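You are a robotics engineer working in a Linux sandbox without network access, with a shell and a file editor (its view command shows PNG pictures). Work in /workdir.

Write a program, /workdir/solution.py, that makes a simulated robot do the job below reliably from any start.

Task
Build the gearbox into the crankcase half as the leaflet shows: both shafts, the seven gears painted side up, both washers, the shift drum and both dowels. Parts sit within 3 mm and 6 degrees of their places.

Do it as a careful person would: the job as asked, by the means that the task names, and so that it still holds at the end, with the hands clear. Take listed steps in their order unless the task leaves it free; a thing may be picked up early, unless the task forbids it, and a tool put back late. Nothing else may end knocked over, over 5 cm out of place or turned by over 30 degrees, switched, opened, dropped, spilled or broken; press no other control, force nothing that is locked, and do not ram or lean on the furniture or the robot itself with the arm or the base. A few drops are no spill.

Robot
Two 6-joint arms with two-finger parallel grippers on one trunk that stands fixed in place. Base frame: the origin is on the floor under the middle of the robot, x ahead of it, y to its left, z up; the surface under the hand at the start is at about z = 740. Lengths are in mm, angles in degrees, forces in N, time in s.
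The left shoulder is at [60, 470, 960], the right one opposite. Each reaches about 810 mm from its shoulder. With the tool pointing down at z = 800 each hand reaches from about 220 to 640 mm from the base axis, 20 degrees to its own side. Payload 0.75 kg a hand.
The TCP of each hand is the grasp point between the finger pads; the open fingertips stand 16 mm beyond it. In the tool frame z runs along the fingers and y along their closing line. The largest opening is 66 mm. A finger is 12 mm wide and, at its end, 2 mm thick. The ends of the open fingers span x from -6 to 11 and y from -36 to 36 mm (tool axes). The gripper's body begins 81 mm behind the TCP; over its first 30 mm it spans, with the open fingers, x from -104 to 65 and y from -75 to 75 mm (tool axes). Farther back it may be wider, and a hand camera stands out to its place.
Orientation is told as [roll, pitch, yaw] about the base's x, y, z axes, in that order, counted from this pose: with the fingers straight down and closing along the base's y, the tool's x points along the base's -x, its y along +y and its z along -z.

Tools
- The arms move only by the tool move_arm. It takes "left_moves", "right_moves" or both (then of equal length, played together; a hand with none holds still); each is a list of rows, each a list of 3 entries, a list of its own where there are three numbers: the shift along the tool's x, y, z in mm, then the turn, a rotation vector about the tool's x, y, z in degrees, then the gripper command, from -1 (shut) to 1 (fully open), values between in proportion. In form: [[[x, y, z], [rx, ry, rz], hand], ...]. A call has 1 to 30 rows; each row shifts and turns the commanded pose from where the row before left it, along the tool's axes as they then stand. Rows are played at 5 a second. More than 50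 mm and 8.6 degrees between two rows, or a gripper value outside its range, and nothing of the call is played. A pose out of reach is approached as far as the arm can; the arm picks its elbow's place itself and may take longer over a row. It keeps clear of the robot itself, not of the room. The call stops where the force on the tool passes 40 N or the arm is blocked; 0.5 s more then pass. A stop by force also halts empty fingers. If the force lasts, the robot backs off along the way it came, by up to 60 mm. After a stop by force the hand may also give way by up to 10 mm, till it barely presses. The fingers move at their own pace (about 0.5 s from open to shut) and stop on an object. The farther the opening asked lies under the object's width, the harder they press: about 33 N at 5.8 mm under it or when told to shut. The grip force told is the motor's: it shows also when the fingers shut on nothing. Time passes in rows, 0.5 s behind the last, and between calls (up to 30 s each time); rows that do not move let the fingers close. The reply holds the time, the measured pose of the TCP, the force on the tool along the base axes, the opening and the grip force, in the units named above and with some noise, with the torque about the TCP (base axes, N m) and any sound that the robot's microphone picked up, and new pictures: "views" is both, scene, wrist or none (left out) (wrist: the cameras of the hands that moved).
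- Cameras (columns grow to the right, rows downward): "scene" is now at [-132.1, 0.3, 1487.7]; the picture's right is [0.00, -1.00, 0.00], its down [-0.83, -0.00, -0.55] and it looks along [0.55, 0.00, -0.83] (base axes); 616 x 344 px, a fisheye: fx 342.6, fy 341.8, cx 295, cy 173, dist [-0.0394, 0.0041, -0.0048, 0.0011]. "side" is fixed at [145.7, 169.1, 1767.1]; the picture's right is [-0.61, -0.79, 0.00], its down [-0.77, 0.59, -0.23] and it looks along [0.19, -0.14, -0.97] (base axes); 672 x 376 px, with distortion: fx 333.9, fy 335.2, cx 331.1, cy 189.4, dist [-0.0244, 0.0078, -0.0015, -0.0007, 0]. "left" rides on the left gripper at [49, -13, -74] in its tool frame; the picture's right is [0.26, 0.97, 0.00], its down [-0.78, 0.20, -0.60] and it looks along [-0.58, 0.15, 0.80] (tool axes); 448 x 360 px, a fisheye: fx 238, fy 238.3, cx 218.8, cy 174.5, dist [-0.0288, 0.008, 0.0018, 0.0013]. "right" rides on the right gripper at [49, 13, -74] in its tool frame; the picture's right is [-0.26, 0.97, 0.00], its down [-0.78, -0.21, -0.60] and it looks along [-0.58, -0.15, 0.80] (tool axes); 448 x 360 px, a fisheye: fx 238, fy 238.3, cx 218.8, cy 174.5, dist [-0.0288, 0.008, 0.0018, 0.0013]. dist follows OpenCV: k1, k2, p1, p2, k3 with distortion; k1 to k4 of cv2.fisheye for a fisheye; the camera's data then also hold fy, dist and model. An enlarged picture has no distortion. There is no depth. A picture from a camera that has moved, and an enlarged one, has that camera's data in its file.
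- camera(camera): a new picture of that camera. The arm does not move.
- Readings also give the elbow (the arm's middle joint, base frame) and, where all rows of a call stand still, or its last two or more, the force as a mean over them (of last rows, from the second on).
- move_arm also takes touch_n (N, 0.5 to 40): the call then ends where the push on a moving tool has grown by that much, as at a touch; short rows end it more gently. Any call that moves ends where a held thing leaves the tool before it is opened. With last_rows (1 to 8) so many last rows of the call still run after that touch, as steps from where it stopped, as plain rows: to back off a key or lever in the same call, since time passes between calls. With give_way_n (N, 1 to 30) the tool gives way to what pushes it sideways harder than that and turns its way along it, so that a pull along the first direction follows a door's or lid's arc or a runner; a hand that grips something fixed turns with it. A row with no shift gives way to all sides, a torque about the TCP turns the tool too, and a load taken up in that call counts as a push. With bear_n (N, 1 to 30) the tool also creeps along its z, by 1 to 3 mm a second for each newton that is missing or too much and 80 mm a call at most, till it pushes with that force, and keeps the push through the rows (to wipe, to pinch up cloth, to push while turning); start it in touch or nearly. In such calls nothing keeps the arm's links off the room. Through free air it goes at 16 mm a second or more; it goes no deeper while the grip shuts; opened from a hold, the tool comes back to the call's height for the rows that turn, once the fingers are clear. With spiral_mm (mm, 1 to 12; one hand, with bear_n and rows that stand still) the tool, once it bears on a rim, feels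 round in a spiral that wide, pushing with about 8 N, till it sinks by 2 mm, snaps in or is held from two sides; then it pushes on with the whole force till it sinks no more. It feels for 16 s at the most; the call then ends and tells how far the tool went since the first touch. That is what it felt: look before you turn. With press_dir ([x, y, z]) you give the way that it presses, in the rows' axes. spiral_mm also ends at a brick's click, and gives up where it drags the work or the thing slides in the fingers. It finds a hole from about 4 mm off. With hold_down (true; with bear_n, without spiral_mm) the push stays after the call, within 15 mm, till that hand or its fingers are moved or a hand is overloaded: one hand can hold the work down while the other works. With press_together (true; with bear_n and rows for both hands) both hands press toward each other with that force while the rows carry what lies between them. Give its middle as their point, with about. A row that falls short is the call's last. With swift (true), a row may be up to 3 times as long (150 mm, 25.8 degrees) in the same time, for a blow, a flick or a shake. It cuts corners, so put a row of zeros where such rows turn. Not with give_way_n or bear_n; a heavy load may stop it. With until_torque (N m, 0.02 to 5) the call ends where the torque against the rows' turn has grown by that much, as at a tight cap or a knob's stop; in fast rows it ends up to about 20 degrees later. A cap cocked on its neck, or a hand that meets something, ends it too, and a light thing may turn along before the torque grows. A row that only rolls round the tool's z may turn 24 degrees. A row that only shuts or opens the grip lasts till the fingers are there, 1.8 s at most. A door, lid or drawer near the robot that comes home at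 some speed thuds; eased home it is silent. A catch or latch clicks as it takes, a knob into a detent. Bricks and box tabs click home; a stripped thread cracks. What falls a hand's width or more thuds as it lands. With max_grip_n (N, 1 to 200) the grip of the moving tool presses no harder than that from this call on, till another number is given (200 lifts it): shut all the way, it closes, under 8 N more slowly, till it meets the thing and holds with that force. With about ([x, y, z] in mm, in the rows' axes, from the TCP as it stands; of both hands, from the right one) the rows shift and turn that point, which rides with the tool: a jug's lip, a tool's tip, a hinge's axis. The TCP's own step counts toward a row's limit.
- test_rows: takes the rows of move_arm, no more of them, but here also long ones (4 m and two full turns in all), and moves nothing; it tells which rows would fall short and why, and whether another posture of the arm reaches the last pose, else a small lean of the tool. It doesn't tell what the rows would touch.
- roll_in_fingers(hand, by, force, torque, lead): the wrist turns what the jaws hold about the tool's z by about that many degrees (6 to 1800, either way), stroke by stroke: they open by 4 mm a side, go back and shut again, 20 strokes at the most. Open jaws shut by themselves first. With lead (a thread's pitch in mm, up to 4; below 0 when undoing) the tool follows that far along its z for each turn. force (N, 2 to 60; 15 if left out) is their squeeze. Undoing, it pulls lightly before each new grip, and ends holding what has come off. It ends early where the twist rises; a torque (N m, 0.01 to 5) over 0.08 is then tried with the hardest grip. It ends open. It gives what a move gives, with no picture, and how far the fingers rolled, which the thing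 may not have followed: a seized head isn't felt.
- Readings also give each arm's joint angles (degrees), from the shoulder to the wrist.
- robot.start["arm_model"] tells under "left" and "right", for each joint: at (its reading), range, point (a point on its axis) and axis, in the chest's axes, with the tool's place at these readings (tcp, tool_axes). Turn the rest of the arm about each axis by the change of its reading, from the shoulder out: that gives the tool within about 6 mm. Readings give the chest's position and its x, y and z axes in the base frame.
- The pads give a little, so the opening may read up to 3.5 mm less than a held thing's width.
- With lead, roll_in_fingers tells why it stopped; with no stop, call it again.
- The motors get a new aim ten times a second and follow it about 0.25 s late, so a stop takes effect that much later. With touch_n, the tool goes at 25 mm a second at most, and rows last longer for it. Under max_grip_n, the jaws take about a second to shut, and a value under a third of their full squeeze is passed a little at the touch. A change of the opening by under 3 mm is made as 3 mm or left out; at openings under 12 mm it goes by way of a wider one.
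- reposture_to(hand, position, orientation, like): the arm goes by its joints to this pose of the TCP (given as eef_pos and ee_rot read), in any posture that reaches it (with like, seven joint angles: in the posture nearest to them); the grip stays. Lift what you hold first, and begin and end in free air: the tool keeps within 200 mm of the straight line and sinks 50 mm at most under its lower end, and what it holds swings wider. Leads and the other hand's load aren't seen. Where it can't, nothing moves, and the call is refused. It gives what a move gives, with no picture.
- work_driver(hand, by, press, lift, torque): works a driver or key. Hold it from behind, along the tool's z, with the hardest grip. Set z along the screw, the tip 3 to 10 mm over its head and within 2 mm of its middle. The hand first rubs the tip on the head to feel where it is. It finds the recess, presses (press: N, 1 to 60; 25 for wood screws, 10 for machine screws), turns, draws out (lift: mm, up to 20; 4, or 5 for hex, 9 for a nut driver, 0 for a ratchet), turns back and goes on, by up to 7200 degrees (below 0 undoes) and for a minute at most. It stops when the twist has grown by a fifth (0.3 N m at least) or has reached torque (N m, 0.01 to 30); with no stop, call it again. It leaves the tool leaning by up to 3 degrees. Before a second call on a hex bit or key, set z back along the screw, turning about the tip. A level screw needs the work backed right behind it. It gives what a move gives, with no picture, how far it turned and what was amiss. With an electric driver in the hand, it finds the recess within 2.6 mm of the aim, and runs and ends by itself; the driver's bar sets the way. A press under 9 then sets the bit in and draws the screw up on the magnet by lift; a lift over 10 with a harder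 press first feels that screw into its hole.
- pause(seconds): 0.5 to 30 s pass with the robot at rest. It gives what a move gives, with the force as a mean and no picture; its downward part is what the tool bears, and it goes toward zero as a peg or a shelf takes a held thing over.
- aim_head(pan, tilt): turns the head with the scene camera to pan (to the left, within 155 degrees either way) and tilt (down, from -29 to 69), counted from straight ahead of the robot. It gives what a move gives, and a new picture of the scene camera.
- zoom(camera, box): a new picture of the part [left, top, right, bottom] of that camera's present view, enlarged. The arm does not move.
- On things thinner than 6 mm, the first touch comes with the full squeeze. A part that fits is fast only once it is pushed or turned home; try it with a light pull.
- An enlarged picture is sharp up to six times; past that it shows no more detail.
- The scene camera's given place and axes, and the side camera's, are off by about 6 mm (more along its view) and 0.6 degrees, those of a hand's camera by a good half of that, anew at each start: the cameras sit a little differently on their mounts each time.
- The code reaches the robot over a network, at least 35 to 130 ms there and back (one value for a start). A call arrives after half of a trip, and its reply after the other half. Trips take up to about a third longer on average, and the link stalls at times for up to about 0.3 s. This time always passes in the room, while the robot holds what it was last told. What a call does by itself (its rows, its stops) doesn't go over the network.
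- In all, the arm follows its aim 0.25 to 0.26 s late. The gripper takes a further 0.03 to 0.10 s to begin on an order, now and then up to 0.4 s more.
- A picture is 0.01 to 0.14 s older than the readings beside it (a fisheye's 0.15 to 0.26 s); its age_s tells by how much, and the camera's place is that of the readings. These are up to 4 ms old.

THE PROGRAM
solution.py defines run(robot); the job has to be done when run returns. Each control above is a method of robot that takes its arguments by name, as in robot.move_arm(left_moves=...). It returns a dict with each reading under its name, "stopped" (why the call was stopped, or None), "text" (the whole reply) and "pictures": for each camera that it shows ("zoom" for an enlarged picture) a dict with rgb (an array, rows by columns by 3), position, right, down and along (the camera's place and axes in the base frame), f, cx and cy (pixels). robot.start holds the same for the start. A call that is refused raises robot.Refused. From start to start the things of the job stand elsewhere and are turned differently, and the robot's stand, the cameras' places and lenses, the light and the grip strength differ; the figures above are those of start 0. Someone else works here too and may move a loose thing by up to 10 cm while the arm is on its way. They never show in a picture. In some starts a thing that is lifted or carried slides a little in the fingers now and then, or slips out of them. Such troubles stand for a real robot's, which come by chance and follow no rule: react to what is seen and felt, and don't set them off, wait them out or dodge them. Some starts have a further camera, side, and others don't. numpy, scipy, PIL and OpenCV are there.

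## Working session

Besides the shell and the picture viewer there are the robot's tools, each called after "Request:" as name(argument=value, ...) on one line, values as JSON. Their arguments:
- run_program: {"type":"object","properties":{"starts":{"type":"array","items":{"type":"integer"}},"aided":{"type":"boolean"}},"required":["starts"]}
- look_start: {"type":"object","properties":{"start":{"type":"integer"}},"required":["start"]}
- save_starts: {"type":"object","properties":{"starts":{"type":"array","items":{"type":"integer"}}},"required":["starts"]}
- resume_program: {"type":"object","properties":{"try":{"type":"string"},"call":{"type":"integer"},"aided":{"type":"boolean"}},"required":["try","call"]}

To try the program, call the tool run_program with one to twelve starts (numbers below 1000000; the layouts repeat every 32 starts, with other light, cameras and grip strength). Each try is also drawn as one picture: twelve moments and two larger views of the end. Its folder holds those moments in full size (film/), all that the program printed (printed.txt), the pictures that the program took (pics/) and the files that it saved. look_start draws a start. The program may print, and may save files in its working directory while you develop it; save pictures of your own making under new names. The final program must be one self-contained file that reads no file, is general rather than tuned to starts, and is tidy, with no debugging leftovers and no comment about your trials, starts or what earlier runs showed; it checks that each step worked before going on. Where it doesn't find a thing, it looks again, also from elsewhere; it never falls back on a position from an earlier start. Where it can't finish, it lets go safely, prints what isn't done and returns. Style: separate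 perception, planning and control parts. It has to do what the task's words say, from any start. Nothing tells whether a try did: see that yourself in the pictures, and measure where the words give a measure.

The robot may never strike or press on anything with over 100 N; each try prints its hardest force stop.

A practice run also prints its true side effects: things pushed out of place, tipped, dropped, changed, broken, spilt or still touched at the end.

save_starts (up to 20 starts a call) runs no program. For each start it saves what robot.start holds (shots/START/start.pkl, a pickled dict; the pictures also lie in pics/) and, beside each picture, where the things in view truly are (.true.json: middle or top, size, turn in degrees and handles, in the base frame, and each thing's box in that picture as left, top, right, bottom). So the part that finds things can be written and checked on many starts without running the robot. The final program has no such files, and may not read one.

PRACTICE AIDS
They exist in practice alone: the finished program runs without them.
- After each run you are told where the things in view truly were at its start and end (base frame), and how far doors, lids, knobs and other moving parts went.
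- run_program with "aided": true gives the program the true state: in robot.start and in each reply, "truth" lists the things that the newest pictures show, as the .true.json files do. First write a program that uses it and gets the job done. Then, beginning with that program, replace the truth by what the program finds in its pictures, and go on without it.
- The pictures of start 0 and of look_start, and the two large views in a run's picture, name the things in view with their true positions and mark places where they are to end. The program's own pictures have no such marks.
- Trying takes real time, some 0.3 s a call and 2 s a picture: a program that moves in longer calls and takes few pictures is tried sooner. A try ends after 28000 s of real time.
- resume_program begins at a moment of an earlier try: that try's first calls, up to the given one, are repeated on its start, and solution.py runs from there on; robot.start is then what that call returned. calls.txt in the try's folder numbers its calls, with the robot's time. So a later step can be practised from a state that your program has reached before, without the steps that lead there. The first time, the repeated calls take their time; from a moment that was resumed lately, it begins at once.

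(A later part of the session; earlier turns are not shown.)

```bash
cd /workdir; cat src/30_perception.py src/32_partfit.py
```

```text
# ======================================================================================
# Perception
# ======================================================================================

def sample(image, pixels):
    """The image's values at these (column, row) places, interpolated."""
    flat = pixels.reshape(-1, 2).astype(np.float32)
    padded = np.vstack([flat, np.zeros((1024 - len(flat) % 1024, 2), np.float32)]).reshape(-1, 1024, 2)
    values = cv2.remap(image, padded, None, cv2.INTER_LINEAR, borderMode=cv2.BORDER_CONSTANT)
    return values.reshape((-1,) + image.shape[2:])[:len(flat)].reshape(pixels.shape[:-1] + image.shape[2:])


def stated_pose(picture):
    """The camera's pose in the base frame, as the robot states it."""
    u, _, vt = np.linalg.svd(np.column_stack([picture["right"], picture["down"], picture["along"]]))
    return Pose(picture["position"], u @ vt)


def edge_strength(slope, contrast):
    """How much of a change of colour goes the expected way."""
    signed = np.maximum(*((slope * contrast[..., k, :]).sum(-1) for k in (0, 1)))
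    return np.where(contrast.any((-2, -1)), signed, norm(slope, axis=-1))


class View:
    """A picture, plain (fisheye) or enlarged (no distortion), and the pose it was taken from."""

    def __init__(self, picture, pose, balance=1.0, blockers=()):
        self.rgb = (picture["rgb"] * balance).astype(np.float32)
        self.hsv = cv2.cvtColor(cv2.GaussianBlur(self.rgb, (0, 0), 0.6), cv2.COLOR_RGB2HSV)
        self.rgb *= 170 / max(np.percentile(self.rgb[::4, ::4].mean(2), 97), 90)
        self.pose = pose
        self.blockers = list(blockers)
        self.focal = np.array([picture["f"], picture.get("fy", picture["f"])])
        self.centre = np.array([picture["cx"], picture["cy"]])
        self.fisheye = picture["dist"] if picture.get("model") == "fisheye" else None
        self.size = np.array(self.rgb.shape[1::-1])
        self.slopes, self.tints = {}, {}

    def stretch(self, angle):
        return np.polyval([*self.fisheye[::-1], 1], angle * angle)

    def pixels(self, local):
        """Where points in the camera's own frame appear."""
        if self.fisheye is None:
            return local[..., :2] / np.maximum(local[..., 2:], 1e-3) * self.focal + self.centre
        off_axis = np.hypot(local[..., 0], local[..., 1]) + 1e-9
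        angle = np.arctan2(off_axis, local[..., 2])
        return local[..., :2] * (angle * self.stretch(angle) / off_axis)[..., None] * self.focal + self.centre

    def project(self, points):
        return self.pixels(self.pose.local(points))

    def rays(self, pixels):
        flat = (np.asarray(pixels, float) - self.centre) / self.focal
        if self.fisheye is None:
            return unit(np.concatenate([flat, np.ones_like(flat[..., :1])], -1)) @ self.pose.R.T
        angle = bent = norm(flat, axis=-1, keepdims=True)
        for _ in range(8):
            angle = bent / self.stretch(angle)
        return np.concatenate([unit(flat) * np.sin(angle), np.cos(angle)], -1) @ self.pose.R.T

    def on_level(self, pixels, z):
        rays = self.rays(pixels)
        return self.pose.p + rays * ((z - self.pose.p[2]) / rays[..., 2])[..., None]

    def framed(self, points, border=4):
        local = self.pose.local(points)
        pixels = self.pixels(local)
        inside = ((pixels > border) & (pixels < self.size - 1 - border)).all(-1)
        return inside & (local[..., 2] > 0.55 * norm(local, axis=-1))

    def sees(self, points):
        seen = self.framed(points)
        for blocker in self.blockers:
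            seen[seen] = ~blocker.hides(points[seen], self.pose.p)
        return seen

    def scale(self, point):
        """Pixels a millimetre at this point."""
        return self.focal[0] / norm(point - self.pose.p)

    def normals(self, edges):
        """Where the edge points appear, and the direction across each edge in the picture."""
        pixels = self.project(edges.points)
        tangent = self.project(edges.points + edges.tangents * 0.1) - pixels
        across = self.project(edges.points + edges.across * 0.1) - pixels
        normal = unit(tangent[:, ::-1] * [-1, 1])
        return pixels, normal * np.where((normal * across).sum(1) < 0, -1, 1)[:, None]

    def edge_offsets(self, pixels, normal, contrast, reach):
        """How far along its normal each edge lies from where it is expected, and whether it shows."""
        steps = np.arange(-reach - 1.5, reach + 1.6, 0.5)
        line = pixels[:, None] + normal[:, None] * steps[:, None]
        sideways = (normal[:, ::-1] * [-1, 1])[:, None]
        colours = sum(sample(self.rgb, line + sideways * k) for k in (-1, 0, 1)) / 3
        slope = gaussian_filter1d(colours, 1.3, axis=1, order=1) * 2 / math.sqrt(3)
        strength = edge_strength(slope, contrast[:, None])
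        inner = strength[:, 1:-1]
        peaks = (inner > strength[:, :-2]) & (inner >= strength[:, 2:])
        merit = np.where(peaks, np.minimum(inner, 20) * np.exp(-0.7 * (steps[1:-1] / reach) ** 2), 0)
        best, rows = merit.argmax(1) + 1, np.arange(len(pixels))
        before, top, after = (strength[rows, best + k] for k in (-1, 0, 1))
        offsets = steps[best] + 0.25 * (before - after) / np.minimum(before - 2 * top + after, -1e-6)
        return offsets, (merit.max(1) > 0) & (top > 3.5) & (np.abs(offsets) <= reach)

    def tint(self, colours):
        """A picture that is 1 where one of these colours shows, else 0."""
        if colours not in self.tints:
            self.tints[colours] = np.any([colour.shows(self.hsv) for colour in colours], 0).astype(np.float32)
        return self.tints[colours]

    def agreement(self, pixels, normal, contrast, blur):
        """From 0 to 1, how well the picture shows edges with these normals at these places."""
        if blur not in self.slopes:
            smooth = cv2.GaussianBlur(self.rgb, (0, 0), blur)
            self.slopes[blur] = [cv2.Sobel(smooth, cv2.CV_32F, dx, 1 - dx) for dx in (1, 0)]
        right, down = (sample(slope, pixels) for slope in self.slopes[blur])
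        x, y = normal.T.astype(np.float32)[..., None]
        across, along = right * x + down * y, down * x - right * y
        strength = np.maximum(edge_strength(across, unit(contrast).astype(np.float32)), 0)
        askew = norm(along, axis=-1) * np.sqrt(strength / (norm(across, axis=-1) + 1e-3))
        return (strength / (np.hypot(strength, askew) + 45 / blur)) ** 2


@dataclass
class Fit:
    """A pose that was fitted to pictures, and how many of the expected edge points agree."""
    pose: Pose
    information: np.ndarray
    matched: int
    expected: int

    @property
    def share(self):
        return self.matched / (self.expected + 8)

    @property
    def evidence(self):
        return self.matched - 0.3 * (self.expected - self.matched)


def stiffness(*spreads):
    return np.diag(1 / np.square(np.array(spreads, float)))


def align(views, outline, guess, prior, reaches):
    """Moves a thing from the guessed pose till its edges meet those in the pictures.

    outline(view, pose) gives the thing's edges that the view can see. prior is the information
    matrix of the guess, and reaches are the search widths of the rounds, in pixels."""
    pose, information, matched, expected = guess, np.zeros((6, 6)), 0, 0
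    for reach in reaches:
        rows, misses, expected = [np.zeros((0, 6))], [np.zeros(0)], 0
        for view in views:
            edges = outline(view, pose)
            if len(edges) < 3:
                continue
            coarseness = np.clip(view.scale(pose.p if norm(pose.p - view.pose.p) > 1 else CASE_MIDDLE) / 2.5, 1, 2)
            pixels, normal = view.normals(edges)
            offsets, found = view.edge_offsets(pixels, normal, edges.contrast, reach * coarseness)
            gain = np.column_stack([((view.project(edges.points + step) - pixels) * normal).sum(1) / 0.05
                                    for step in np.eye(3) * 0.05])
            rows.append(np.hstack([gain, np.cross(edges.points - pose.p, gain) * RAD])[found] / coarseness)
            misses.append(offsets[found] / coarseness)
            expected += len(edges)
        rows, misses = np.vstack(rows), np.concatenate(misses)
        change, pull = np.zeros(6), prior @ pose.change_to(guess)
        for width in (0.8, 0.6, 0.4, 0.4, 0.4):
            weights = 2.5 / (1 + ((misses - rows @ change) / (reach * width)) ** 2) ** 2
            information = rows.T @ (rows * weights[:, None])
            change = np.linalg.solve(information + prior, rows.T @ (weights * misses) + pull)
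        pose = pose.nudged(change)
        matched = int((np.abs(misses - rows @ change) < 0.8).sum())
    return Fit(pose, information, matched, expected)


def distinct_best(scores, places, spacing, count):
    """Indices of the best scores whose places lie at least `spacing` apart."""
    chosen, scores = [], np.array(scores, float)
    while len(chosen) < count and np.isfinite(scores.max(initial=-np.inf)):
        chosen.append(scores.argmax())
        scores[norm(places - places[chosen[-1]], axis=1) < spacing] = -np.inf
    return chosen


def locate_camera(views, prior, reaches=(5, 3, 2, 2)):
    """The true pose of the camera that took these views, from the crankcase's edges in them."""
    camera = views[0].pose
    edges = Edges.join([CASE_EDGES])
    seen = {id(view): edges[view.sees(edges.points)].placed(Pose(-camera.p)) for view in views}
    fit = align(views, lambda view, pose: seen[id(view)].placed(pose), Pose(camera.p), prior, reaches)
    fit.pose = Pose(camera.p) @ fit.pose.inverse() @ camera
    return fit


def box_round(view, points, least):
    """A square of the picture, within its frame, that holds these points."""
    pixels = view.project(points)
    low, high = pixels.min(0), pixels.max(0)
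    half = min(max((high - low).max() / 2 + 6, least), view.size.min() / 2 - 1)
    middle = np.clip((low + high) / 2, half, view.size - 1 - half)
    return [int(v) for v in (*(middle - half), *(middle + half))]


def white_balance(view):
    """The gains of red, green and blue that give the crankcase's floor its usual grey."""
    floor = grid([-45, -30, 30, 45], [-60, -40, -20, 0], [CASE_FLOOR_Z])
    floor = floor[view.sees(floor)]
    if len(floor) < 4:
        return np.ones(3)
    colours = sample(cv2.blur(view.rgb, (3, 3)), view.project(floor)) + 1
    return np.array([1.05, 1, 0.95]) / np.median(colours / colours[:, 1:2], 0)


def search_camera(view, prior):
    """Like locate_camera, for a camera that may be turned by several degrees."""
    camera = view.pose
    edges = CASE_EDGES[view.sees(CASE_EDGES.points)][::2]
    if len(edges) < 20:
        return Fit(camera, np.zeros((6, 6)), 0, 0)
    turns = grid(np.arange(-8, 8.1, 0.8), np.arange(-8, 8.1, 0.8), np.arange(-8, 8.1, 2))
    matrices = Rotation.from_rotvec(turns, degrees=True).as_matrix()
    pixels = view.pixels(camera.local(edges.points) @ matrices)
    scores = view.agreement(pixels, view.normals(edges)[1], edges.contrast, 1.5).sum(1)
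    fits = []
    for k in distinct_best(scores, turns[:, :2], 1.5, 4):
        view.pose = Pose(camera.p, camera.R @ matrices[k])
        for reaches in ((8, 6, 4), (4, 3, 2, 2)):
            fit = locate_camera([view], prior, reaches)
            view.pose = fit.pose
        fits.append(fit)
    view.pose = camera
    return max(fits, key=lambda fit: fit.matched)


def find_case(view):
    """The bench frame in the base frame, from a view whose pose is given in the base frame."""
    step, camera = 2.5, view.pose
    xs, ys = np.arange(150, 900, step), np.arange(-600, 600, step)
    pixels = view.project(grid(xs, ys, [RIM_Z])).reshape(len(xs), len(ys), 2)
    plan = cv2.GaussianBlur(sample(view.rgb.mean(2), pixels), (0, 0), 1.2)
    slopes = np.stack([cv2.Sobel(plan, cv2.CV_32F, k, 1 - k) for k in (0, 1)])
    slopes /= norm(slopes, axis=0) + 40
    rim = CASE_EDGES[CASE_EDGES.points[:, 2] > RIM_Z - 1]
    scores, places = [], []
    for yaw in range(0, 360, 4):
        edges = rim.placed(Pose(R=about_z(yaw)))
        kernels = np.zeros((2, 121, 121), np.float32)
        i, j = np.round(edges.points[:, :2] / step).astype(int).T + 60
        kernels[:, i, j] = (edges.across[:, :2] * np.sign(edges.contrast[:, 0, :1])).T
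        score = sum(cv2.filter2D(s, -1, k, borderType=cv2.BORDER_CONSTANT) for s, k in zip(slopes, kernels))
        i, j = np.unravel_index(score.argmax(), score.shape)
        scores.append(score[i, j])
        places.append((xs[i], ys[j], yaw))
    fits = []
    for k in distinct_best(scores, np.array(places), 6, 6):
        guess = Pose((*places[k][:2], 0), about_z(places[k][2]))
        fits.append(align([view], lambda v, pose: CASE_EDGES.placed(pose), guess,
                          stiffness(30, 30, 0.01, 0.001, 0.001, 5), (4, 3, 2, 1.5, 1.5)))
    return max(fits, key=lambda fit: fit.matched)


class ArmModel:
    """Where an arm's tool and camera truly are for given joint readings.

    It learns 17 numbers from pictures of the crankcase: the joints' offsets, the place and lean
    of the arm's foot, and the camera's seat on the gripper."""
    PRIOR = stiffness(*[2.5] * 6, 15, 15, 4, 0.3, 0.3, 4, 4, 4, 0.4, 0.4, 0.4)
    SCATTER = np.array([0.35, 0.35, 0.35, 0.08, 0.08, 0.08])

    def __init__(self, hand, base, mount):
        self.hand, self.stated_mount = hand, mount
        self.stated_foot = base @ Pose(shoulder(hand))
        self.sightings = []
        self.fingers = Pose()
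        self.covariance = np.linalg.inv(self.PRIOR)
        self.adopt(np.zeros(17))

    def adopt(self, numbers):
        self.numbers, self.offsets = numbers, numbers[:6]
        self.foot = self.stated_foot.nudged(np.append(numbers[6:11], 0))
        self.base = self.foot @ Pose(-shoulder(self.hand))
        self.mount = self.stated_mount.nudged(numbers[11:])

    def gripper(self, q):
        return self.base @ forward(self.hand, q + self.offsets)[0]

    def tool(self, q):
        return self.gripper(q) @ self.fingers

    def camera(self, q):
        return self.gripper(q) @ self.mount

    def joints(self, tool):
        return inverse(self.hand, self.base.inverse() @ tool @ self.fingers.inverse()) - self.offsets

    def jacobian(self, q, point):
        """How a point that rides with the tool moves and turns for a degree of each joint."""
        _, axes, pivots = forward(self.hand, q + self.offsets)
        axes = axes @ self.base.R.T
        return np.hstack([np.cross(axes, point - self.base.apply(pivots)) * RAD, axes]).T

    def sensitivity(self, q):
        tool = self.gripper(q)
        eye = tool.apply(self.mount.p)
        level = np.eye(3)[:2]
        lean = np.hstack([np.cross(level, eye - self.foot.p) * RAD, level]).T
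        return np.hstack([self.jacobian(q, eye), np.eye(6)[:, :3], lean, np.kron(np.eye(2), tool.R)])

    def doubt(self, q):
        """Covariance of the camera's predicted pose."""
        H = self.sensitivity(q)
        return H @ self.covariance @ H.T + np.diag(self.SCATTER**2) * 4

    def learn(self, q, fit):
        """Takes in a sighting. Those from postures near the newest one count most."""
        self.sightings.append((q, fit))
        weights = []
        for q_then, seen in self.sightings:
            scatter = np.diag((self.SCATTER * min(1, 0.2 + np.abs(q_then - q).max() / 12)) ** 2)
            weights.append(np.linalg.solve(np.eye(6) + seen.information @ scatter, seen.information))
        for _ in range(3 if len(self.sightings) < 12 else 1):
            normal, pull = self.PRIOR.copy(), -self.PRIOR @ self.numbers
            for (q_then, seen), weight in zip(self.sightings, weights):
                H, miss = self.sensitivity(q_then), self.camera(q_then).change_to(seen.pose)
                if len(self.sightings) >= 12 and q_then is not q:
                    weight = weight / (1 + miss @ weight @ miss / 60)
                normal += H.T @ weight @ H
                pull += H.T @ weight @ miss
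            self.covariance = np.linalg.inv(normal)
            self.adopt(self.numbers + self.covariance @ pull)


def visible_edges(shape, view, pose):
    edges = shape.edges(pose.local(view.pose.p), view.scale(pose.p)).placed(pose)
    return edges[view.sees(edges.points)]


def part_prior(pose, pivot, axes, shifts, tilts):
    """Information about a part's pose: spreads along and about these axes, round a pivot."""
    lever = pivot - pose.p
    carry = np.eye(6)
    carry[:3, 3:] = np.cross(np.eye(3), lever).T * RAD
    own = np.kron(np.eye(2), axes.T) @ carry
    spin = np.concatenate([np.zeros(3), pose.axis])
    return own.T @ stiffness(*shifts, *tilts) @ own + np.outer(spin, spin) * 4


def fit_part(views, shape, guess, prior, reaches=(4, 3, 2, 1.5, 1.5)):
    return align(views, lambda view, pose: visible_edges(shape, view, pose), guess, prior, reaches)


def likely_poses(view, shape, poses, spacing, count):
    """Those of these poses, which must differ little as seen from the camera, that look best."""
    places, turns = np.array([pose.p for pose in poses]), np.array([pose.R for pose in poses])
    centre = poses[norm(places - places.mean(0), axis=1).argmin()]
    edges = shape.edges(centre.local(view.pose.p), view.scale(centre.p))
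    normal = view.normals(edges.placed(centre))[1]
    points = edges.points @ turns.transpose(0, 2, 1) + places[:, None]
    blur = float(np.clip(round(view.scale(centre.p) * spacing * 0.7), 1, 9))
    seen = view.sees(centre.apply(edges.points))
    scores = (view.agreement(view.project(points), normal, edges.contrast, blur) * seen).sum(1)
    ends = np.hstack([places, places + turns[:, :, 2] * shape.length])
    return [poses[k] for k in distinct_best(scores, ends, 3 * spacing, count)]


def measure_resting(views, shape, guess, span):
    """The pose of a part that rests within `span` of the guess, at about its height and tilt."""
    tilt, lift = (0.3, 0.5) if abs(guess.axis[2]) > 0.999 else (1.5, 1.0) if shape.length > 50 else (4, 1.0)
    spacing = max(0.7, span / 16)
    shifts = np.arange(-round(span / spacing), round(span / spacing) + 1) * spacing
    poses = [guess.shifted(shift) for shift in grid(shifts, shifts, [0])]
    fits = []
    for pose in likely_poses(views[0], shape, poses, spacing, 3):
        prior = part_prior(pose, pose.apply(shape.middle), np.eye(3), (5, 5, lift), (tilt, tilt, 5))
        fits.append(fit_part(views, shape, pose, prior))
    return max(fits, key=lambda fit: fit.share)


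def measure_seated(views, shape, seat):
    """The pose of a part in or on this seat. It may have stuck on its way down."""
    fits = []
    poses = [seat.pose.raised(height) for height in np.arange(-2, seat.depth + 3)]
    for pose in [seat.pose] + likely_poses(views[0], shape, poses, 1.0, 2):
        prior = part_prior(pose, pose.p, np.eye(3), (0.7, 0.7, 2), (1, 1, 5))
        fits.append(fit_part(views, shape, pose, prior))
    return max(fits, key=lambda fit: fit.share + 0.1 * (fit is fits[0]))


def slid_poses(view, shape, tool, guess, slack, swings=(0,)):
    """The likely poses of a held part that may have slid by the slack and turned by one of the swings."""
    steps, grip = np.linspace(-1, 1, 11), Pose(tool.apply(PINCH), tool.R)
    lever = max(shape.length / 2, shape.radius)
    changes = grid(steps * slack, [0], steps * slack, steps[::2] * min(slack / lever / RAD, 6))
    held, likely = grip.inverse() @ guess, [guess]
    for swung in swings:
        poses = [grip @ Pose(change[:3], about_y(swung + change[3])) @ held for change in changes]
        likely += likely_poses(view, shape, poses, slack / 5, 3 if swung == 0 else 1)
    return likely


def measure_held(view, shape, tool, guess, starts):
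    """The pose of a part between the fingers, fitted from these starts. The nearer the guess, the likelier."""
    def worth(fit):
        moved = norm(fit.pose.apply(shape.hull) - guess.apply(shape.hull), axis=1).max()
        return fit.evidence - min(8, (moved / 2) ** 2) - angle_between(fit.pose.axis, guess.axis) / 4

    priors = [part_prior(pose, tool.apply(PINCH), tool.R, (2, 0.8, 2), (0.5, 3, 0.5)) for pose in starts]
    return max((fit_part([view], shape, pose, prior) for pose, prior in zip(starts, priors)), key=worth)
```

```bash
cd /workdir; cat src/34_finder.py
```

```text
@dataclass
class Sighting:
    """A pose in which a view seems to show a part. The merit runs from 0 to 1."""
    pose: Pose
    merit: float


def leanings(tilts, step):
    """Turns of a part whose axis leans by each of these angles, in directions all round."""
    return [about_z(way) @ about_y(tilt) for tilt in tilts for way in range(0, 360 if tilt % 180 else 1, step)]


UPRIGHT = leanings([0], 1)


def resting_turns(shape, tumbled):
    """Groups of the turns in which a part is looked for. One that may have tumbled can lie any way."""
    if shape.slender:
        lying = [leanings([90], 15), leanings([18], 40)]
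        if not tumbled:
            return [UPRIGHT] + lying if shape is DRUM else [UPRIGHT] * (shape is DOWEL)
        return [UPRIGHT] + lying + [leanings([40, 60, 75], 20), leanings([105, 120], 20)] * (shape is not DOWEL)
    slight = [UPRIGHT, leanings([17, 30], 40)]
    if not tumbled:
        return slight if shape is WASHER else [UPRIGHT]
    turned_over = [leanings([180], 1), leanings([90, 110, 130], 24), leanings([150, 165], 40)]
    return slight + [leanings([50, 70], 24)] + turned_over * (shape is not WASHER)


def lowered(relief, shape, R, places):
    """Where a part with this turn comes to rest when its middle is lowered over these places.

    Also tells whether it would stay so: one that leans must be propped up beyond its middle."""
    hull = (shape.hull - shape.middle) @ R.T
    hull = hull[np.argsort(hull[:, 2])]
    underside = hull[np.unique(np.round(hull[:, :2] / 5) @ [1, 1000], return_index=True)[1]]
    points = places[:, None] * [1, 1, 0] + underside
    heights = (relief.height(points, -2) - underside[:, 2]).max(1)
    steady = np.ones(len(places), bool)
    if 0.3 < abs(R[2, 2]) < 0.99:
        beyond = underside[:, :2] @ underside[0, :2] < 0
        steady = (relief.height(points[:, beyond], 3) - underside[beyond, 2]).max(1) > heights - 2.5
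    return places * [1, 1, 0] + UP * heights[:, None] - R @ shape.middle, steady


def wariness(pose):
    """How much it speaks against a part that its colour goes on round it; the crankcase is of steel too."""
    return 0.3 if pose.p[2] > BOARD_Z + 15 else 0.7


def sweep(view, relief, shape, R, places, spacing):
    """The part's origins, with this turn, over places near one another, and how well the view shows each."""
    origins, steady = lowered(relief, shape, R, places)
    origins = origins[steady]
    if len(origins) == 0:
        return origins, np.zeros(0)
    middle = Pose(np.median(origins, 0), R)
    eye = middle.local(view.pose.p)
    side = shape.side(eye)

    def share(points):
        return sample(view.tint(side.colours), view.project(origins[:, None] + points @ R.T)).sum(1) / max(len(points), 1)

    scores = share(side.marks_seen(eye))
    origins, scores = origins[scores > 0.4], scores[scores > 0.4]
    edges = shape.features(eye) if len(origins) else []
    if len(edges) < 3:
        return origins[:0], scores[:0]
    edges = edges[::max(1, len(edges) // 45)]
    normal = view.normals(edges.placed(middle))[1]
    blur = int(np.clip(round(view.scale(middle.p) * spacing * 0.5), 1, 5))
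    agreement = view.agreement(view.project(origins[:, None] + edges.points @ R.T), normal, edges.contrast, blur)
    return origins, (scores - wariness(middle) * share(shape.halo(eye))) * all_round(agreement, normal)


def all_round(values, normal):
    """The mean of these values of edge points, made less if the edges that face some way fall behind."""
    weights = np.maximum(normal @ circle(6)[:, :2].T, 0) ** 4
    weights = weights[:, weights.sum(0) > 1]
    return 0.65 * values.mean(-1) + 0.35 * (values @ (weights / weights.sum(0))).min(-1, initial=1)


def candidates(view, relief, shape, turns, places, spacing):
    """The few poses in which the view most likely shows the part, resting over one of these places."""
    side = shape.side(turns[0][2] * 1000)
    height = (side.marks @ turns[0][2]).mean() - (shape.hull @ turns[0][2]).min()
    spots = places * [1, 1, 0] + UP * (relief.height(places, -2) + height)[:, None]
    spots = spots[view.framed(spots)]
    if len(spots) == 0:
        return []
    window = int(2.4 * norm(side.marks[:, :2], axis=1).max() * view.scale(spots.mean(0))) + 1
    filled = sample(cv2.blur(view.tint(side.colours), (window, window)), view.project(spots))
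    spots = spots[filled > (0.15 if shape.bore else 0.45)]
    spots = spots[view.sees(spots + UP * shape.length / 5)]
    cell_of = np.floor(spots[:, :2] / 50) @ [1, 1000]
    scores, poses = [], []
    for cell in np.unique(cell_of):
        for R in turns:
            origins, score = sweep(view, relief, shape, R, spots[cell_of == cell], spacing)
            for k in distinct_best(score, origins, 6, 2):
                scores.append(score[k])
                poses.append(Pose(origins[k], R))
    ends = np.array([[*pose.p, *pose.along(max(shape.length, 20))] for pose in poses])
    return [poses[k] for k in distinct_best(scores, ends, 7, 4)]


def sharpened(view, relief, shape, pose):
    """The best pose near this one, for a part that lies or leans."""
    places = pose.apply(shape.middle) + grid(range(-5, 6), range(-5, 6), [0])
    level, best = unit(np.cross(UP, pose.axis)), (0, pose)
    flat = shape.slender and abs(pose.axis[2]) < 0.2
    for yaw, tilt in grid([-6, -3, 0, 3, 6], [0]) if flat else grid(np.array([-8, 0, 8]) / norm(pose.axis[:2]) ** 0.5, [-5, 0, 5]):
        R = about_z(yaw) @ turn(level * tilt) @ pose.R
        origins, scores = sweep(view, relief, shape, R, places, 1)
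        if scores.max(initial=0) > best[0]:
            best = (scores.max(), Pose(origins[scores.argmax()], R))
    return best[1]


def fit_resting(view, relief, shape, pose):
    """Fits the part to the view, keeping it on what it rests on."""
    lean = 0.3 if abs(pose.axis[2]) > 0.999 else 1.5 if shape.length > 50 else 6
    if lean > 1 and shape is not WASHER:
        pose = sharpened(view, relief, shape, pose)
    for reaches in ((5, 4, 3), (2, 1.5, 1.5)):
        prior = part_prior(pose, pose.apply(shape.middle), np.eye(3), (5, 5, 1), (lean, lean, 6))
        fit = fit_part([view], shape, pose, prior, reaches)
        middle = fit.pose.apply(shape.middle)
        sink = lowered(relief, shape, fit.pose.R, middle[None])[0][0, 2] - fit.pose.p[2]
        pose = fit.pose.shifted((middle - view.pose.p) * np.clip(sink, -4, 4) / (middle - view.pose.p)[2])
    fit.pose = pose
    return fit


def likeness(view, shape, pose):
    """From 0 to 1, how much of the part's edges and colour the view shows in this pose."""
    def share(points):
        points = pose.apply(points)
        tints = sample(view.tint(side.colours), view.project(points[view.sees(points)]))
        return tints.sum() / (len(tints) + 0.1)

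    eye = pose.local(view.pose.p)
    side, whole = shape.side(eye), shape.features(eye, view.scale(pose.p)).placed(pose)
    edges = whole[view.sees(whole.points)]
    if len(edges) < 3:
        return 0.0
    pixels, normal = view.normals(edges)
    coarseness = max(1, view.scale(pose.p) / 2.5)
    near = pixels + normal * (np.array([-0.7, 0, 0.7]) * coarseness)[:, None, None]
    agreement = view.agreement(near, normal, edges.contrast, min(2, round(coarseness))).max(0)
    shown = all_round(np.clip((agreement - 0.1) / 0.25, 0, 1), normal) * len(edges)
    colour = share(side.marks_seen(eye)) - wariness(pose) * share(shape.halo(eye))
    return shown / (0.3 * len(edges) + 0.7 * len(whole) + 10) * np.clip(colour / 0.7, 0, 1)


def merit(view, shape, fit):
    """From 0 to 1, how sure it is that the view shows the part as it was fitted."""
    return math.sqrt(fit.share * likeness(view, shape, fit.pose))


def sightings(views, relief, shape, turns, places, spacing):
    """Where the views seem to show a part with one of these turns, resting over one of these places."""
    found = []
    for view in views:
        for pose in candidates(view, relief, shape, turns, places, spacing):
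            fit = fit_resting(view, relief, shape, pose)
            if lowered(relief, shape, fit.pose.R, fit.pose.apply(shape.middle)[None])[1][0]:
                handicap = 0.03 * (len(turns) > 1) + (fit.pose.apply(shape.hull)[:, 2].min() - MAT_Z) / 1000
                found.append(Sighting(fit.pose, merit(view, shape, fit) - handicap))
    return found


def sightings_in(views, shape, seats):
    """How well the views show a part in each of these seats."""
    found = []
    for view in views:
        for seat in seats:
            if view.framed(seat.pose.apply(shape.middle)):
                fit = measure_resting([view], shape, seat.pose, 3)
                found.append(Sighting(seat.pose, merit(view, shape, fit)))
    return found


LEAST_MERIT = {WASHER: 0.58, DOWEL: 0.48, DRUM: 0.36, GEARS["white"]: 0.66}


def identify(views, bench, parts, shape, wanted, tumbled):
    """The poses in which the views, all from one place, show parts of this shape, the best first.

    The known parts are left out. wanted(places) tells which places to try. Most parts are
    looked for upright only, unless they may have tumbled."""
    spacing = 1.0 if shape is DOWEL else 3.0 if shape.length > 50 else 2.0
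    relief, eye = bench.with_parts(parts), views[0].pose.p
    places = grid(np.arange(*MAT[:2], spacing), np.arange(*MAT[2:], spacing), [0])
    places = places[wanted(places) & (relief.height(places, 2) == bench.height(places, 2))]
    holes = [hole for hole in RACK_HOLES.get(shape, []) if relief.height(hole.pose.p, 2) <= RACK_Z + 0.1]
    found = sightings_in(views, shape, holes)
    for turns in resting_turns(shape, tumbled):
        found += sightings(views, relief, shape, turns, places, spacing)
    poses = []
    for sighting in sorted(found, key=lambda sighting: -sighting.merit):
        ray = sighting.pose.apply(shape.middle) - eye
        apart = all(norm(np.cross(ray, unit(pose.apply(shape.middle) - eye))) > shape.radius * 1.3 for pose in poses)
        trace("    sighting", round(sighting.merit, 2), sighting.pose.p, sighting.pose.axis) if sighting.merit > 0.3 and apart else None
        if sighting.merit > LEAST_MERIT.get(shape, 0.55) and apart:
            poses.append(sighting.pose)
    return poses


def find_leaflet(view):
    """The middle of the leaflet's foot, with x across the foot and away from the robot."""
    left, right = np.array([(0, LEAFLET_WIDTH / 2, 3), (0, -LEAFLET_WIDTH / 2, 3)])
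    sides = [Edges.line(end, end + LEAFLET_SLOPE * 0.7, unit(end), -BRIGHTER, 12) for end in (left, right)]
    edges = Edges.join([Edges.line(left, right, -unit(LEAFLET_SLOPE), -BRIGHTER, 30), *sides])
    places = grid(np.arange(70, 330, 5), np.arange(-200, 200, 5), [MAT_Z])
    best = (-1, None)
    for yaw in range(-24, 25, 2):
        turned = edges.placed(Pose(R=about_z(yaw)))
        normal = view.normals(turned.placed(Pose(places.mean(0))))[1]
        scores = view.agreement(view.project(places[:, None] + turned.points), normal, edges.contrast, 1).mean(1)
        if scores.max() > best[0]:
            best = (scores.max(), Pose(places[scores.argmax()], about_z(yaw)))

    def outline(_, pose):
        placed = edges.placed(pose)
        return placed[view.sees(placed.points)]

    return align([view], outline, best[1], stiffness(10, 10, 0.01, 0.001, 0.001, 3), (2, 1.5))
```

```bash
cd /workdir; cat src/40_planning.py
```

```text
# ======================================================================================
# Planning
# ======================================================================================

HOVER = 40.0
TRAVEL_Z = 845.0  # above any loose part
CARRY_Z = 815.0  # above the small ones and the crankcase
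STEEPEST = 2.0
PARKED = np.array([-15.0, -28.0, 120.0, 0.0, 88.0, 0.0])
TILTS = (0, 7, -7, 14, -14, 20, -20, 26, -26, 32, -32, 38, -36, 44, -42, 50, -48, 56, -56)
LYING_TILTS = (70, -70, 90, -90, 108, -108, 120, -120, 130, -130)
SPINS = Pose(np.zeros((72, 3)), np.array([about_z(angle) for angle in range(0, 360, 5)]))
CROWDING = {0: 7.0, 1.5: 3.0, 3: 1.0, 6: 0.25, 10: 0.08, 18: 0.0}  # cost of each clearance
AWKWARD = 1.5  # ways to take a part that cost this much more are tried only where the usual ones are poor


@dataclass
class Grasp:
    """A way to hold a part: its pose in the tool's frame, and how bad that is.

    The part is taken up with the closing line tipped by `roll`; it rights itself in the grip."""
    shape: Shape
    grip: Grip
    held: Pose
    cost: float = 0.0
    roll: float = 0.0


@dataclass
class Stance:
    """A pose of the tool at a part, the opening to come or go with, and how bad they are."""
    model: ArmModel
    grasp: Grasp
    tool: Pose
    opening: float
    cost: float


@dataclass
class Carry:
    """A plan to take a part up and to leave it in a seat. onward is the cost of what is left to do then."""
    take: Stance
    leave: Stance
    seat: Seat
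    onward: float = 0.0

    @property
    def cost(self):
        return self.take.grasp.cost + self.take.cost + self.leave.cost + self.onward


def cost_of(option):
    return option.cost if option else np.inf


def tip_depth(tilt):
    """How far the lowest corner of a fingertip lies under the pinch."""
    return (FINGERTIP - PINCH[2]) * math.cos(tilt * RAD) + 5.8 * abs(math.sin(tilt * RAD))


def grasps(shape):
    """The ways to hold a part. The tilt is that of the tool to the part's axis."""
    for tilt, grip in product(TILTS + LYING_TILTS * shape.slender, shape.grips):
        R = tool_turn(0, tilt).T
        if grip.ledge is None:
            held = Pose(PINCH - R[:, 2] * max(grip.height, tip_depth(tilt) + 1.2), R)
            cost = grip.cost
        else:
            held = Pose(PINCH - R[:, 2] * (grip.ledge + tip_depth(tilt)) + [np.clip(tilt / 5, -3, 3), 0, 0], R)
            cost = grip.cost + (tilt / 20) ** 2
        if not shape.contains(held.local(HOUSING_POINTS), 6).any():
            yield Grasp(shape, grip, held, cost)
            for offset in (-3, 3) * (shape is DOWEL):
                yield Grasp(shape, grip, held.shifted([offset, 0, 0]), cost + AWKWARD)
            for roll in (-20, -10, 10, 20):
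                if grip.ledge is None and not shape.length > 50 and grip.width * abs(roll) * RAD < 7.5 - grip.cost:
                    yield Grasp(shape, grip, held, cost + AWKWARD + (roll / 14) ** 2, roll)


def gripper_clearance(relief, tool, opening, width):
    points = gripper_points(opening, width)
    return relief.clearance(tool.apply(points), np.clip((FINGERTIP - 6 - points[:, 2]) / 40, 0, 1))


def strain(q):
    """A cost that grows towards the joints' limits."""
    cramped = np.maximum(0, 1 - np.minimum(q - JOINT_LOW, JOINT_HIGH - q) / 16)
    stretched = np.maximum(0, 52 - q[..., 2]) / 22
    return (cramped**2).sum(-1) * 1.2 + stretched**2 + (q[..., 3] / 90) ** 2 + (q[..., 5] / 300) ** 2


def tools_round(pose, held):
    """The tool's poses all round the axis of a part that has this pose and is held like this."""
    level = np.cross(UP, pose.axis)
    level = pose.R.T @ (level if norm(level) > 0.05 else [0, 1, 0])
    closing = held.R[1]
    spin = (math.atan2(level[1], level[0]) - math.atan2(closing[1], closing[0])) / RAD
    return pose @ Pose(R=about_z(spin)) @ SPINS @ held.inverse()


def best_stance(model, relief, grasp, tools, rise, gaps, near):
    """The best of these poses of the tool for an arm. It must also reach `rise` higher.

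    gaps are the openings to try, on each side. near is a pose that it should not turn far from."""
    postures = np.array([model.joints(tools.raised(height)) for height in (0, rise)])
    lean, roll = np.arccos(np.clip(-tools.axis[:, 2], -1, 1)) / RAD, np.abs(tools.R[:, 2, 1])
    costs = strain(postures).mean(0) + (lean / 34) ** 2 + 4 * roll
    if near:
        costs += np.minimum(1, Rotation.from_matrix(tools.R @ near.R.T).magnitude() / RAD / 30)
    usable = np.flatnonzero(within_limits(postures, 1.5).all(0) & (lean < 63) & (roll < 0.6))
    best = None
    for k, (rank, gap) in product(usable[np.argsort(costs[usable])], enumerate(gaps)):
        cost, opening = costs[k] + 0.4 * rank, min(OPEN, grasp.grip.width + 2 * gap)
        if cost < cost_of(best):
            cost += CROWDING.get(gripper_clearance(relief, tools[k], opening, grasp.grip.width), np.inf)
            if cost < cost_of(best):
                best = Stance(model, grasp, tools[k], opening, cost)
    return best


def height_over_pinch(pose, grasp):
    """How far a part that has this pose and is held like this stands above the pinch."""
    return max(0, pose.apply(grasp.shape.hull)[:, 2].max() - pose.apply(grasp.held.local(PINCH))[2])


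def pick_stance(model, relief, pose, grasp, near=None):
    """The best stance for taking a part up. The fingertips stay above what the part rests on."""
    rolled = Pose(PINCH, turn([grasp.roll, 0, 0])) @ Pose(-PINCH)
    tools = tools_round(pose, grasp.held) @ rolled
    if grasp.grip.ledge is None:
        tips = grid([-3.3, 8.3], np.array([-1, 1]) * (grasp.grip.width / 2 + 6), [FINGERTIP])
        lowest = tools.p[:, 2] + (tools.R[:, 2] @ tips.T).min(1)
        tools = tools.raised(np.clip(pose.apply(grasp.shape.hull)[:, 2].min() + 1 - lowest, 0, 4.5))
    gaps = [gap + abs(grasp.roll) / 10 for gap in grasp.grip.gaps]
    stance = best_stance(model, relief, grasp, tools, height_over_pinch(pose, grasp) + HOVER, gaps, near)
    if stance and grasp.shape is WASHER and pose.axis[2] > 0.99 and relief.height(pose.p, -10) > pose.p[2] - 2:
        stance.cost += (angle_between(stance.tool.axis, -UP) / 5) ** 2
    return stance


def seat_stance(model, relief, seat, grasp, near=None):
    """The best stance for leaving a part in a seat.

    It may be let go of a little above its place, or on its way down a shaft. A washer may go on at a slant."""
    if seat.carrier:
        drops = {drop: drop / 20 for drop in (0, 4, 10, 20, 35, 50) if drop <= seat.depth - 10}
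    else:
        drops = {0: 0, 2: 1, 4: 3} if seat.depth else {0: 0, 2: 1, 4: 3, 10: 15}
    slants = (0, 7, -7, 14, -14) if grasp.shape is WASHER else (0,)
    best = None
    for extra, drop, slant in sorted((drops[d] + (s / 12) ** 2, d, s) for d, s in product(drops, slants)):
        if extra < cost_of(best):
            tools = tools_round(seat.pose.raised(drop), Pose(grasp.held.p, about_y(slant) @ grasp.held.R))
            stance = best_stance(model, relief, grasp, tools, seat.depth - drop + 25, (3,), near)
            if cost_of(stance) + extra < cost_of(best):
                best = replace(stance, cost=stance.cost + extra)
    return best


def ranked(stances):
    return sorted(filter(None, stances), key=lambda stance: stance.cost + stance.grasp.cost)


def cheapest(stances, complete, limit):
    """The cheapest carry, under a limit, that complete(stance) makes of one of these ranked stances."""
    best = None
    for stance in stances:
        if stance.cost + stance.grasp.cost < min(limit, cost_of(best)):
            carry = complete(stance)
            if carry.take and carry.leave and carry.cost < min(limit, cost_of(best)):
                best = carry
    return best


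def lies(shape, pose):
    return shape.slender and abs(pose.axis[2]) < 0.7


def spare_seats(relief, shape, lying):
    """Free places where a part can be put down, lying or upright, the nearest to the case first."""
    seats = [hole for hole in RACK_HOLES.get(shape, []) if relief.height(hole.pose.p, 6) <= RACK_Z + 0.1]
    if shape.length > 50 and not lying:
        return seats
    places, free = grid(np.arange(-185, 200, 11), np.arange(-280, 270, 15), [MAT_Z]), []
    for R in leanings([90], 30) if lying else UPRIGHT:
        hull = (shape.hull[::5] - shape.middle) @ R.T
        under = places[:, None] + hull
        inside = (under[..., 0].min(1) > MAT[0] + 30) & (under[..., 1].max(1) < MAT[3] - 30)
        for place in places[inside & (relief.height(under, 18) <= MAT_Z).all(1)]:
            free.append(Pose(place - R @ shape.middle - UP * hull[:, 2].min(), R))
    nearness = [-norm(pose.apply(shape.middle) - CASE_MIDDLE) for pose in free]
    ends = np.array([[*pose.apply(shape.middle), *pose.axis * 80] for pose in free])
    return seats + [Seat(free[k], free[k].p[2]) for k in distinct_best(nearness, ends, 28, 150)]


def plan_aside(takes, relief, seats, onward, limit=np.inf):
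    """The cheapest carry from one of these ranked stances to one of these seats.

    onward(pose, limit) tells the cost of what is left to do with the part in that pose."""
    best = None
    for seat in seats if takes else []:
        limit, least = min(limit, cost_of(best) - 0.5), takes[0].cost + takes[0].grasp.cost
        rest = onward(seat.pose, limit - least)
        if least + rest < limit:
            best = cheapest(takes, lambda s: Carry(s, seat_stance(s.model, relief, seat, s.grasp), seat, rest),
                            limit) or best
    return best


def plan_carry(models, relief, shape, pose, seat):
    """The next carry on a part's way to its seat: straight there, or to where another grasp can take over."""
    def straight_there(start, limit):
        return cheapest(leaves, lambda s: Carry(pick_stance(s.model, relief, start, s.grasp), s, seat), limit)

    def by_relay(start, limit):
        return 1.5 + cost_of(straight_there(start, min(limit - 1.5, leaves[0].cost + (12 if awkward else 4))))

    options, leaves, takes, best = list(product(models, grasps(shape))), [], [], None
    for awkward in (False, True):
        batch = [(model, grasp) for model, grasp in options if (grasp.cost >= AWKWARD) == awkward]
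        leaves = ranked(leaves + [seat_stance(model, relief, seat, grasp) for model, grasp in batch
                                  if not grasp.grip.ledge])
        best = straight_there(pose, np.inf)
        if leaves and cost_of(best) > leaves[0].cost + 2.5:
            takes = ranked(takes + [pick_stance(model, relief, pose, grasp) for model, grasp in batch])[:30]
            best = plan_aside(takes, relief, spare_seats(relief, shape, lies(shape, pose)), by_relay, cost_of(best)) or best
        if leaves and cost_of(best) < leaves[0].cost + 4:
            break
    return best


def plan_clearing(models, relief, part, clear_of, limit):
    """A carry that takes this part well away from a place; None if there is none under the limit."""
    takes = ranked(pick_stance(model, relief, part.pose, grasp) for model, grasp in product(models, grasps(part.shape)))
    seats = spare_seats(relief, part.shape, lies(part.shape, part.pose))
    away = [seat for seat in seats if norm((seat.pose.apply(part.shape.middle) - clear_of)[:2]) > 80]
    return plan_aside(takes[:30], relief, away, lambda *_: 0, limit)


def straight(model, start, end, step=20.0):
    """Postures along a straight line of the tool, without the first; None if one is out of reach."""
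    change = start.change_to(end)
    count = int(max(norm(change[:3]) / step, norm(change[3:]) / 5)) + 1
    postures = [model.joints(start.towards(end, (k + 1) / count)) for k in range(count)]
    return postures if within_limits(np.array(postures)).all() else None


def lifted(model, tool, level):
    """The tool's pose at a height of at least `level`, drawn in as far as reach demands."""
    inward = unit((model.foot.p - tool.p) * [1, 1, 0])
    for retreat in range(0, 130, 10):
        pose = tool.raised(max(0, level - tool.p[2])).shifted(inward * retreat)
        if within_limits(model.joints(pose)):
            return pose
    return None


def route(model, relief, q_start, q_end, points, loaded):
    """Postures that take the tool up, across and down, clear of everything; None if there are none.

    points are those of the gripper and of what it holds, in the tool's frame. A loaded hand
    stays as low as it can, so that nothing falls far."""
    def least_height(pose):
        placed = pose.apply(points)
        floor = np.maximum(relief.height(placed, 18) + 18, CARRY_Z if loaded else TRAVEL_Z)
        return pose.p[2] + (floor - placed[:, 2]).max()

    count = int(np.abs((q_end - q_start) * [1, 1, 1, 0.4, 0.4, 0.25]).max() / 1.5) + 2
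    way = [model.tool(q) for q in np.linspace(q_start, q_end, count)]
    start, end = way[0], way[-1]
    places = np.array([pose.p[:2] for pose in way])
    ramps = norm(places[:, None] - places, axis=2) * STEEPEST
    heights = np.array([pose.p[2] for pose in way])
    if loaded:
        heights[1:-1] = 0
    across = way
    for _ in range(5):
        heights = (np.maximum(heights, [least_height(pose) for pose in across]) - ramps).max(1)
        across = [lifted(model, pose.raised(min(0, z - pose.p[2])), z) for pose, z in zip(way, heights)]
        if None in across:
            return None
        if all(pose.p[2] > least_height(pose) - 1 for pose in across):
            up, down = straight(model, start, across[0], 30), straight(model, end, across[-1], 30)
            if up is None or down is None:
                return None
            postures = [q_start, *up, *(model.joints(pose) for pose in across), *down[::-1], q_end]
            return thinned(postures)[1:]
    return None


def thinned(postures):
    """These postures without those that lie on the way between the others anyhow."""
    offsets = (np.array(postures) - postures[0]) * [1, 1, 1, 0.4, 0.4, 0.15]
    shares = np.clip(offsets @ offsets[-1] / (offsets[-1] @ offsets[-1] + 1e-9), 0, 1)
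    strays = norm(offsets - shares[:, None] * offsets[-1], axis=1)
    worst = int(strays.argmax())
    if strays[worst] < 0.25:
        return [postures[0], postures[-1]]
    return thinned(postures[:worst + 1])[:-1] + thinned(postures[worst:])


def viewpoints(model, relief, target, distance, seed):
    """Postures from which the hand's camera sees the target from about this far, with their slant."""
    rng, points = np.random.default_rng(seed), gripper_points(OPEN)[::7]
    for _ in range(500):
        gaze = unit(circle(360)[rng.integers(360)] * rng.uniform(0, 1) - UP)
        R = swing(-UP, gaze) @ about_z(rng.uniform(0, 360)) @ FINGERS_DOWN @ about_y(rng.uniform(5, 20))
        tool = Pose(target - gaze * distance * rng.uniform(0.8, 1.2) - R @ model.mount.p, R)
        q = model.joints(tool)
        if within_limits(q, 8) and abs(q[3]) < 70:
            placed = tool.apply(points)
            if (placed[:, 2] - 40 > relief.height(placed, 18)).all():
                yield q, angle_between(gaze, -UP)


def survey_posture(model, relief, q_now):
    """The posture near at hand from which a picture of the crankcase tells most about the arm."""
    def gain(q):
        H = model.sensitivity(q) / model.SCATTER[:, None]
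        return np.linalg.slogdet(np.eye(6) + H @ model.covariance @ H.T)[1] - np.abs(q - q_now).max() / 200

    postures = [q for q, _ in viewpoints(model, relief, CASE_MIDDLE, 260, len(model.sightings))]
    return max((q for q in postures if model.tool(q).p[2] > 925), key=gain)


def lookout(model, relief, target, distance, seed=0):
    """The best posture for a look down on the target, and its cost."""
    options = [((slant / 20) ** 2 + strain(q), q) for q, slant in viewpoints(model, relief, target, distance, seed)]
    return min(options, key=lambda option: option[0], default=(np.inf, None))
```

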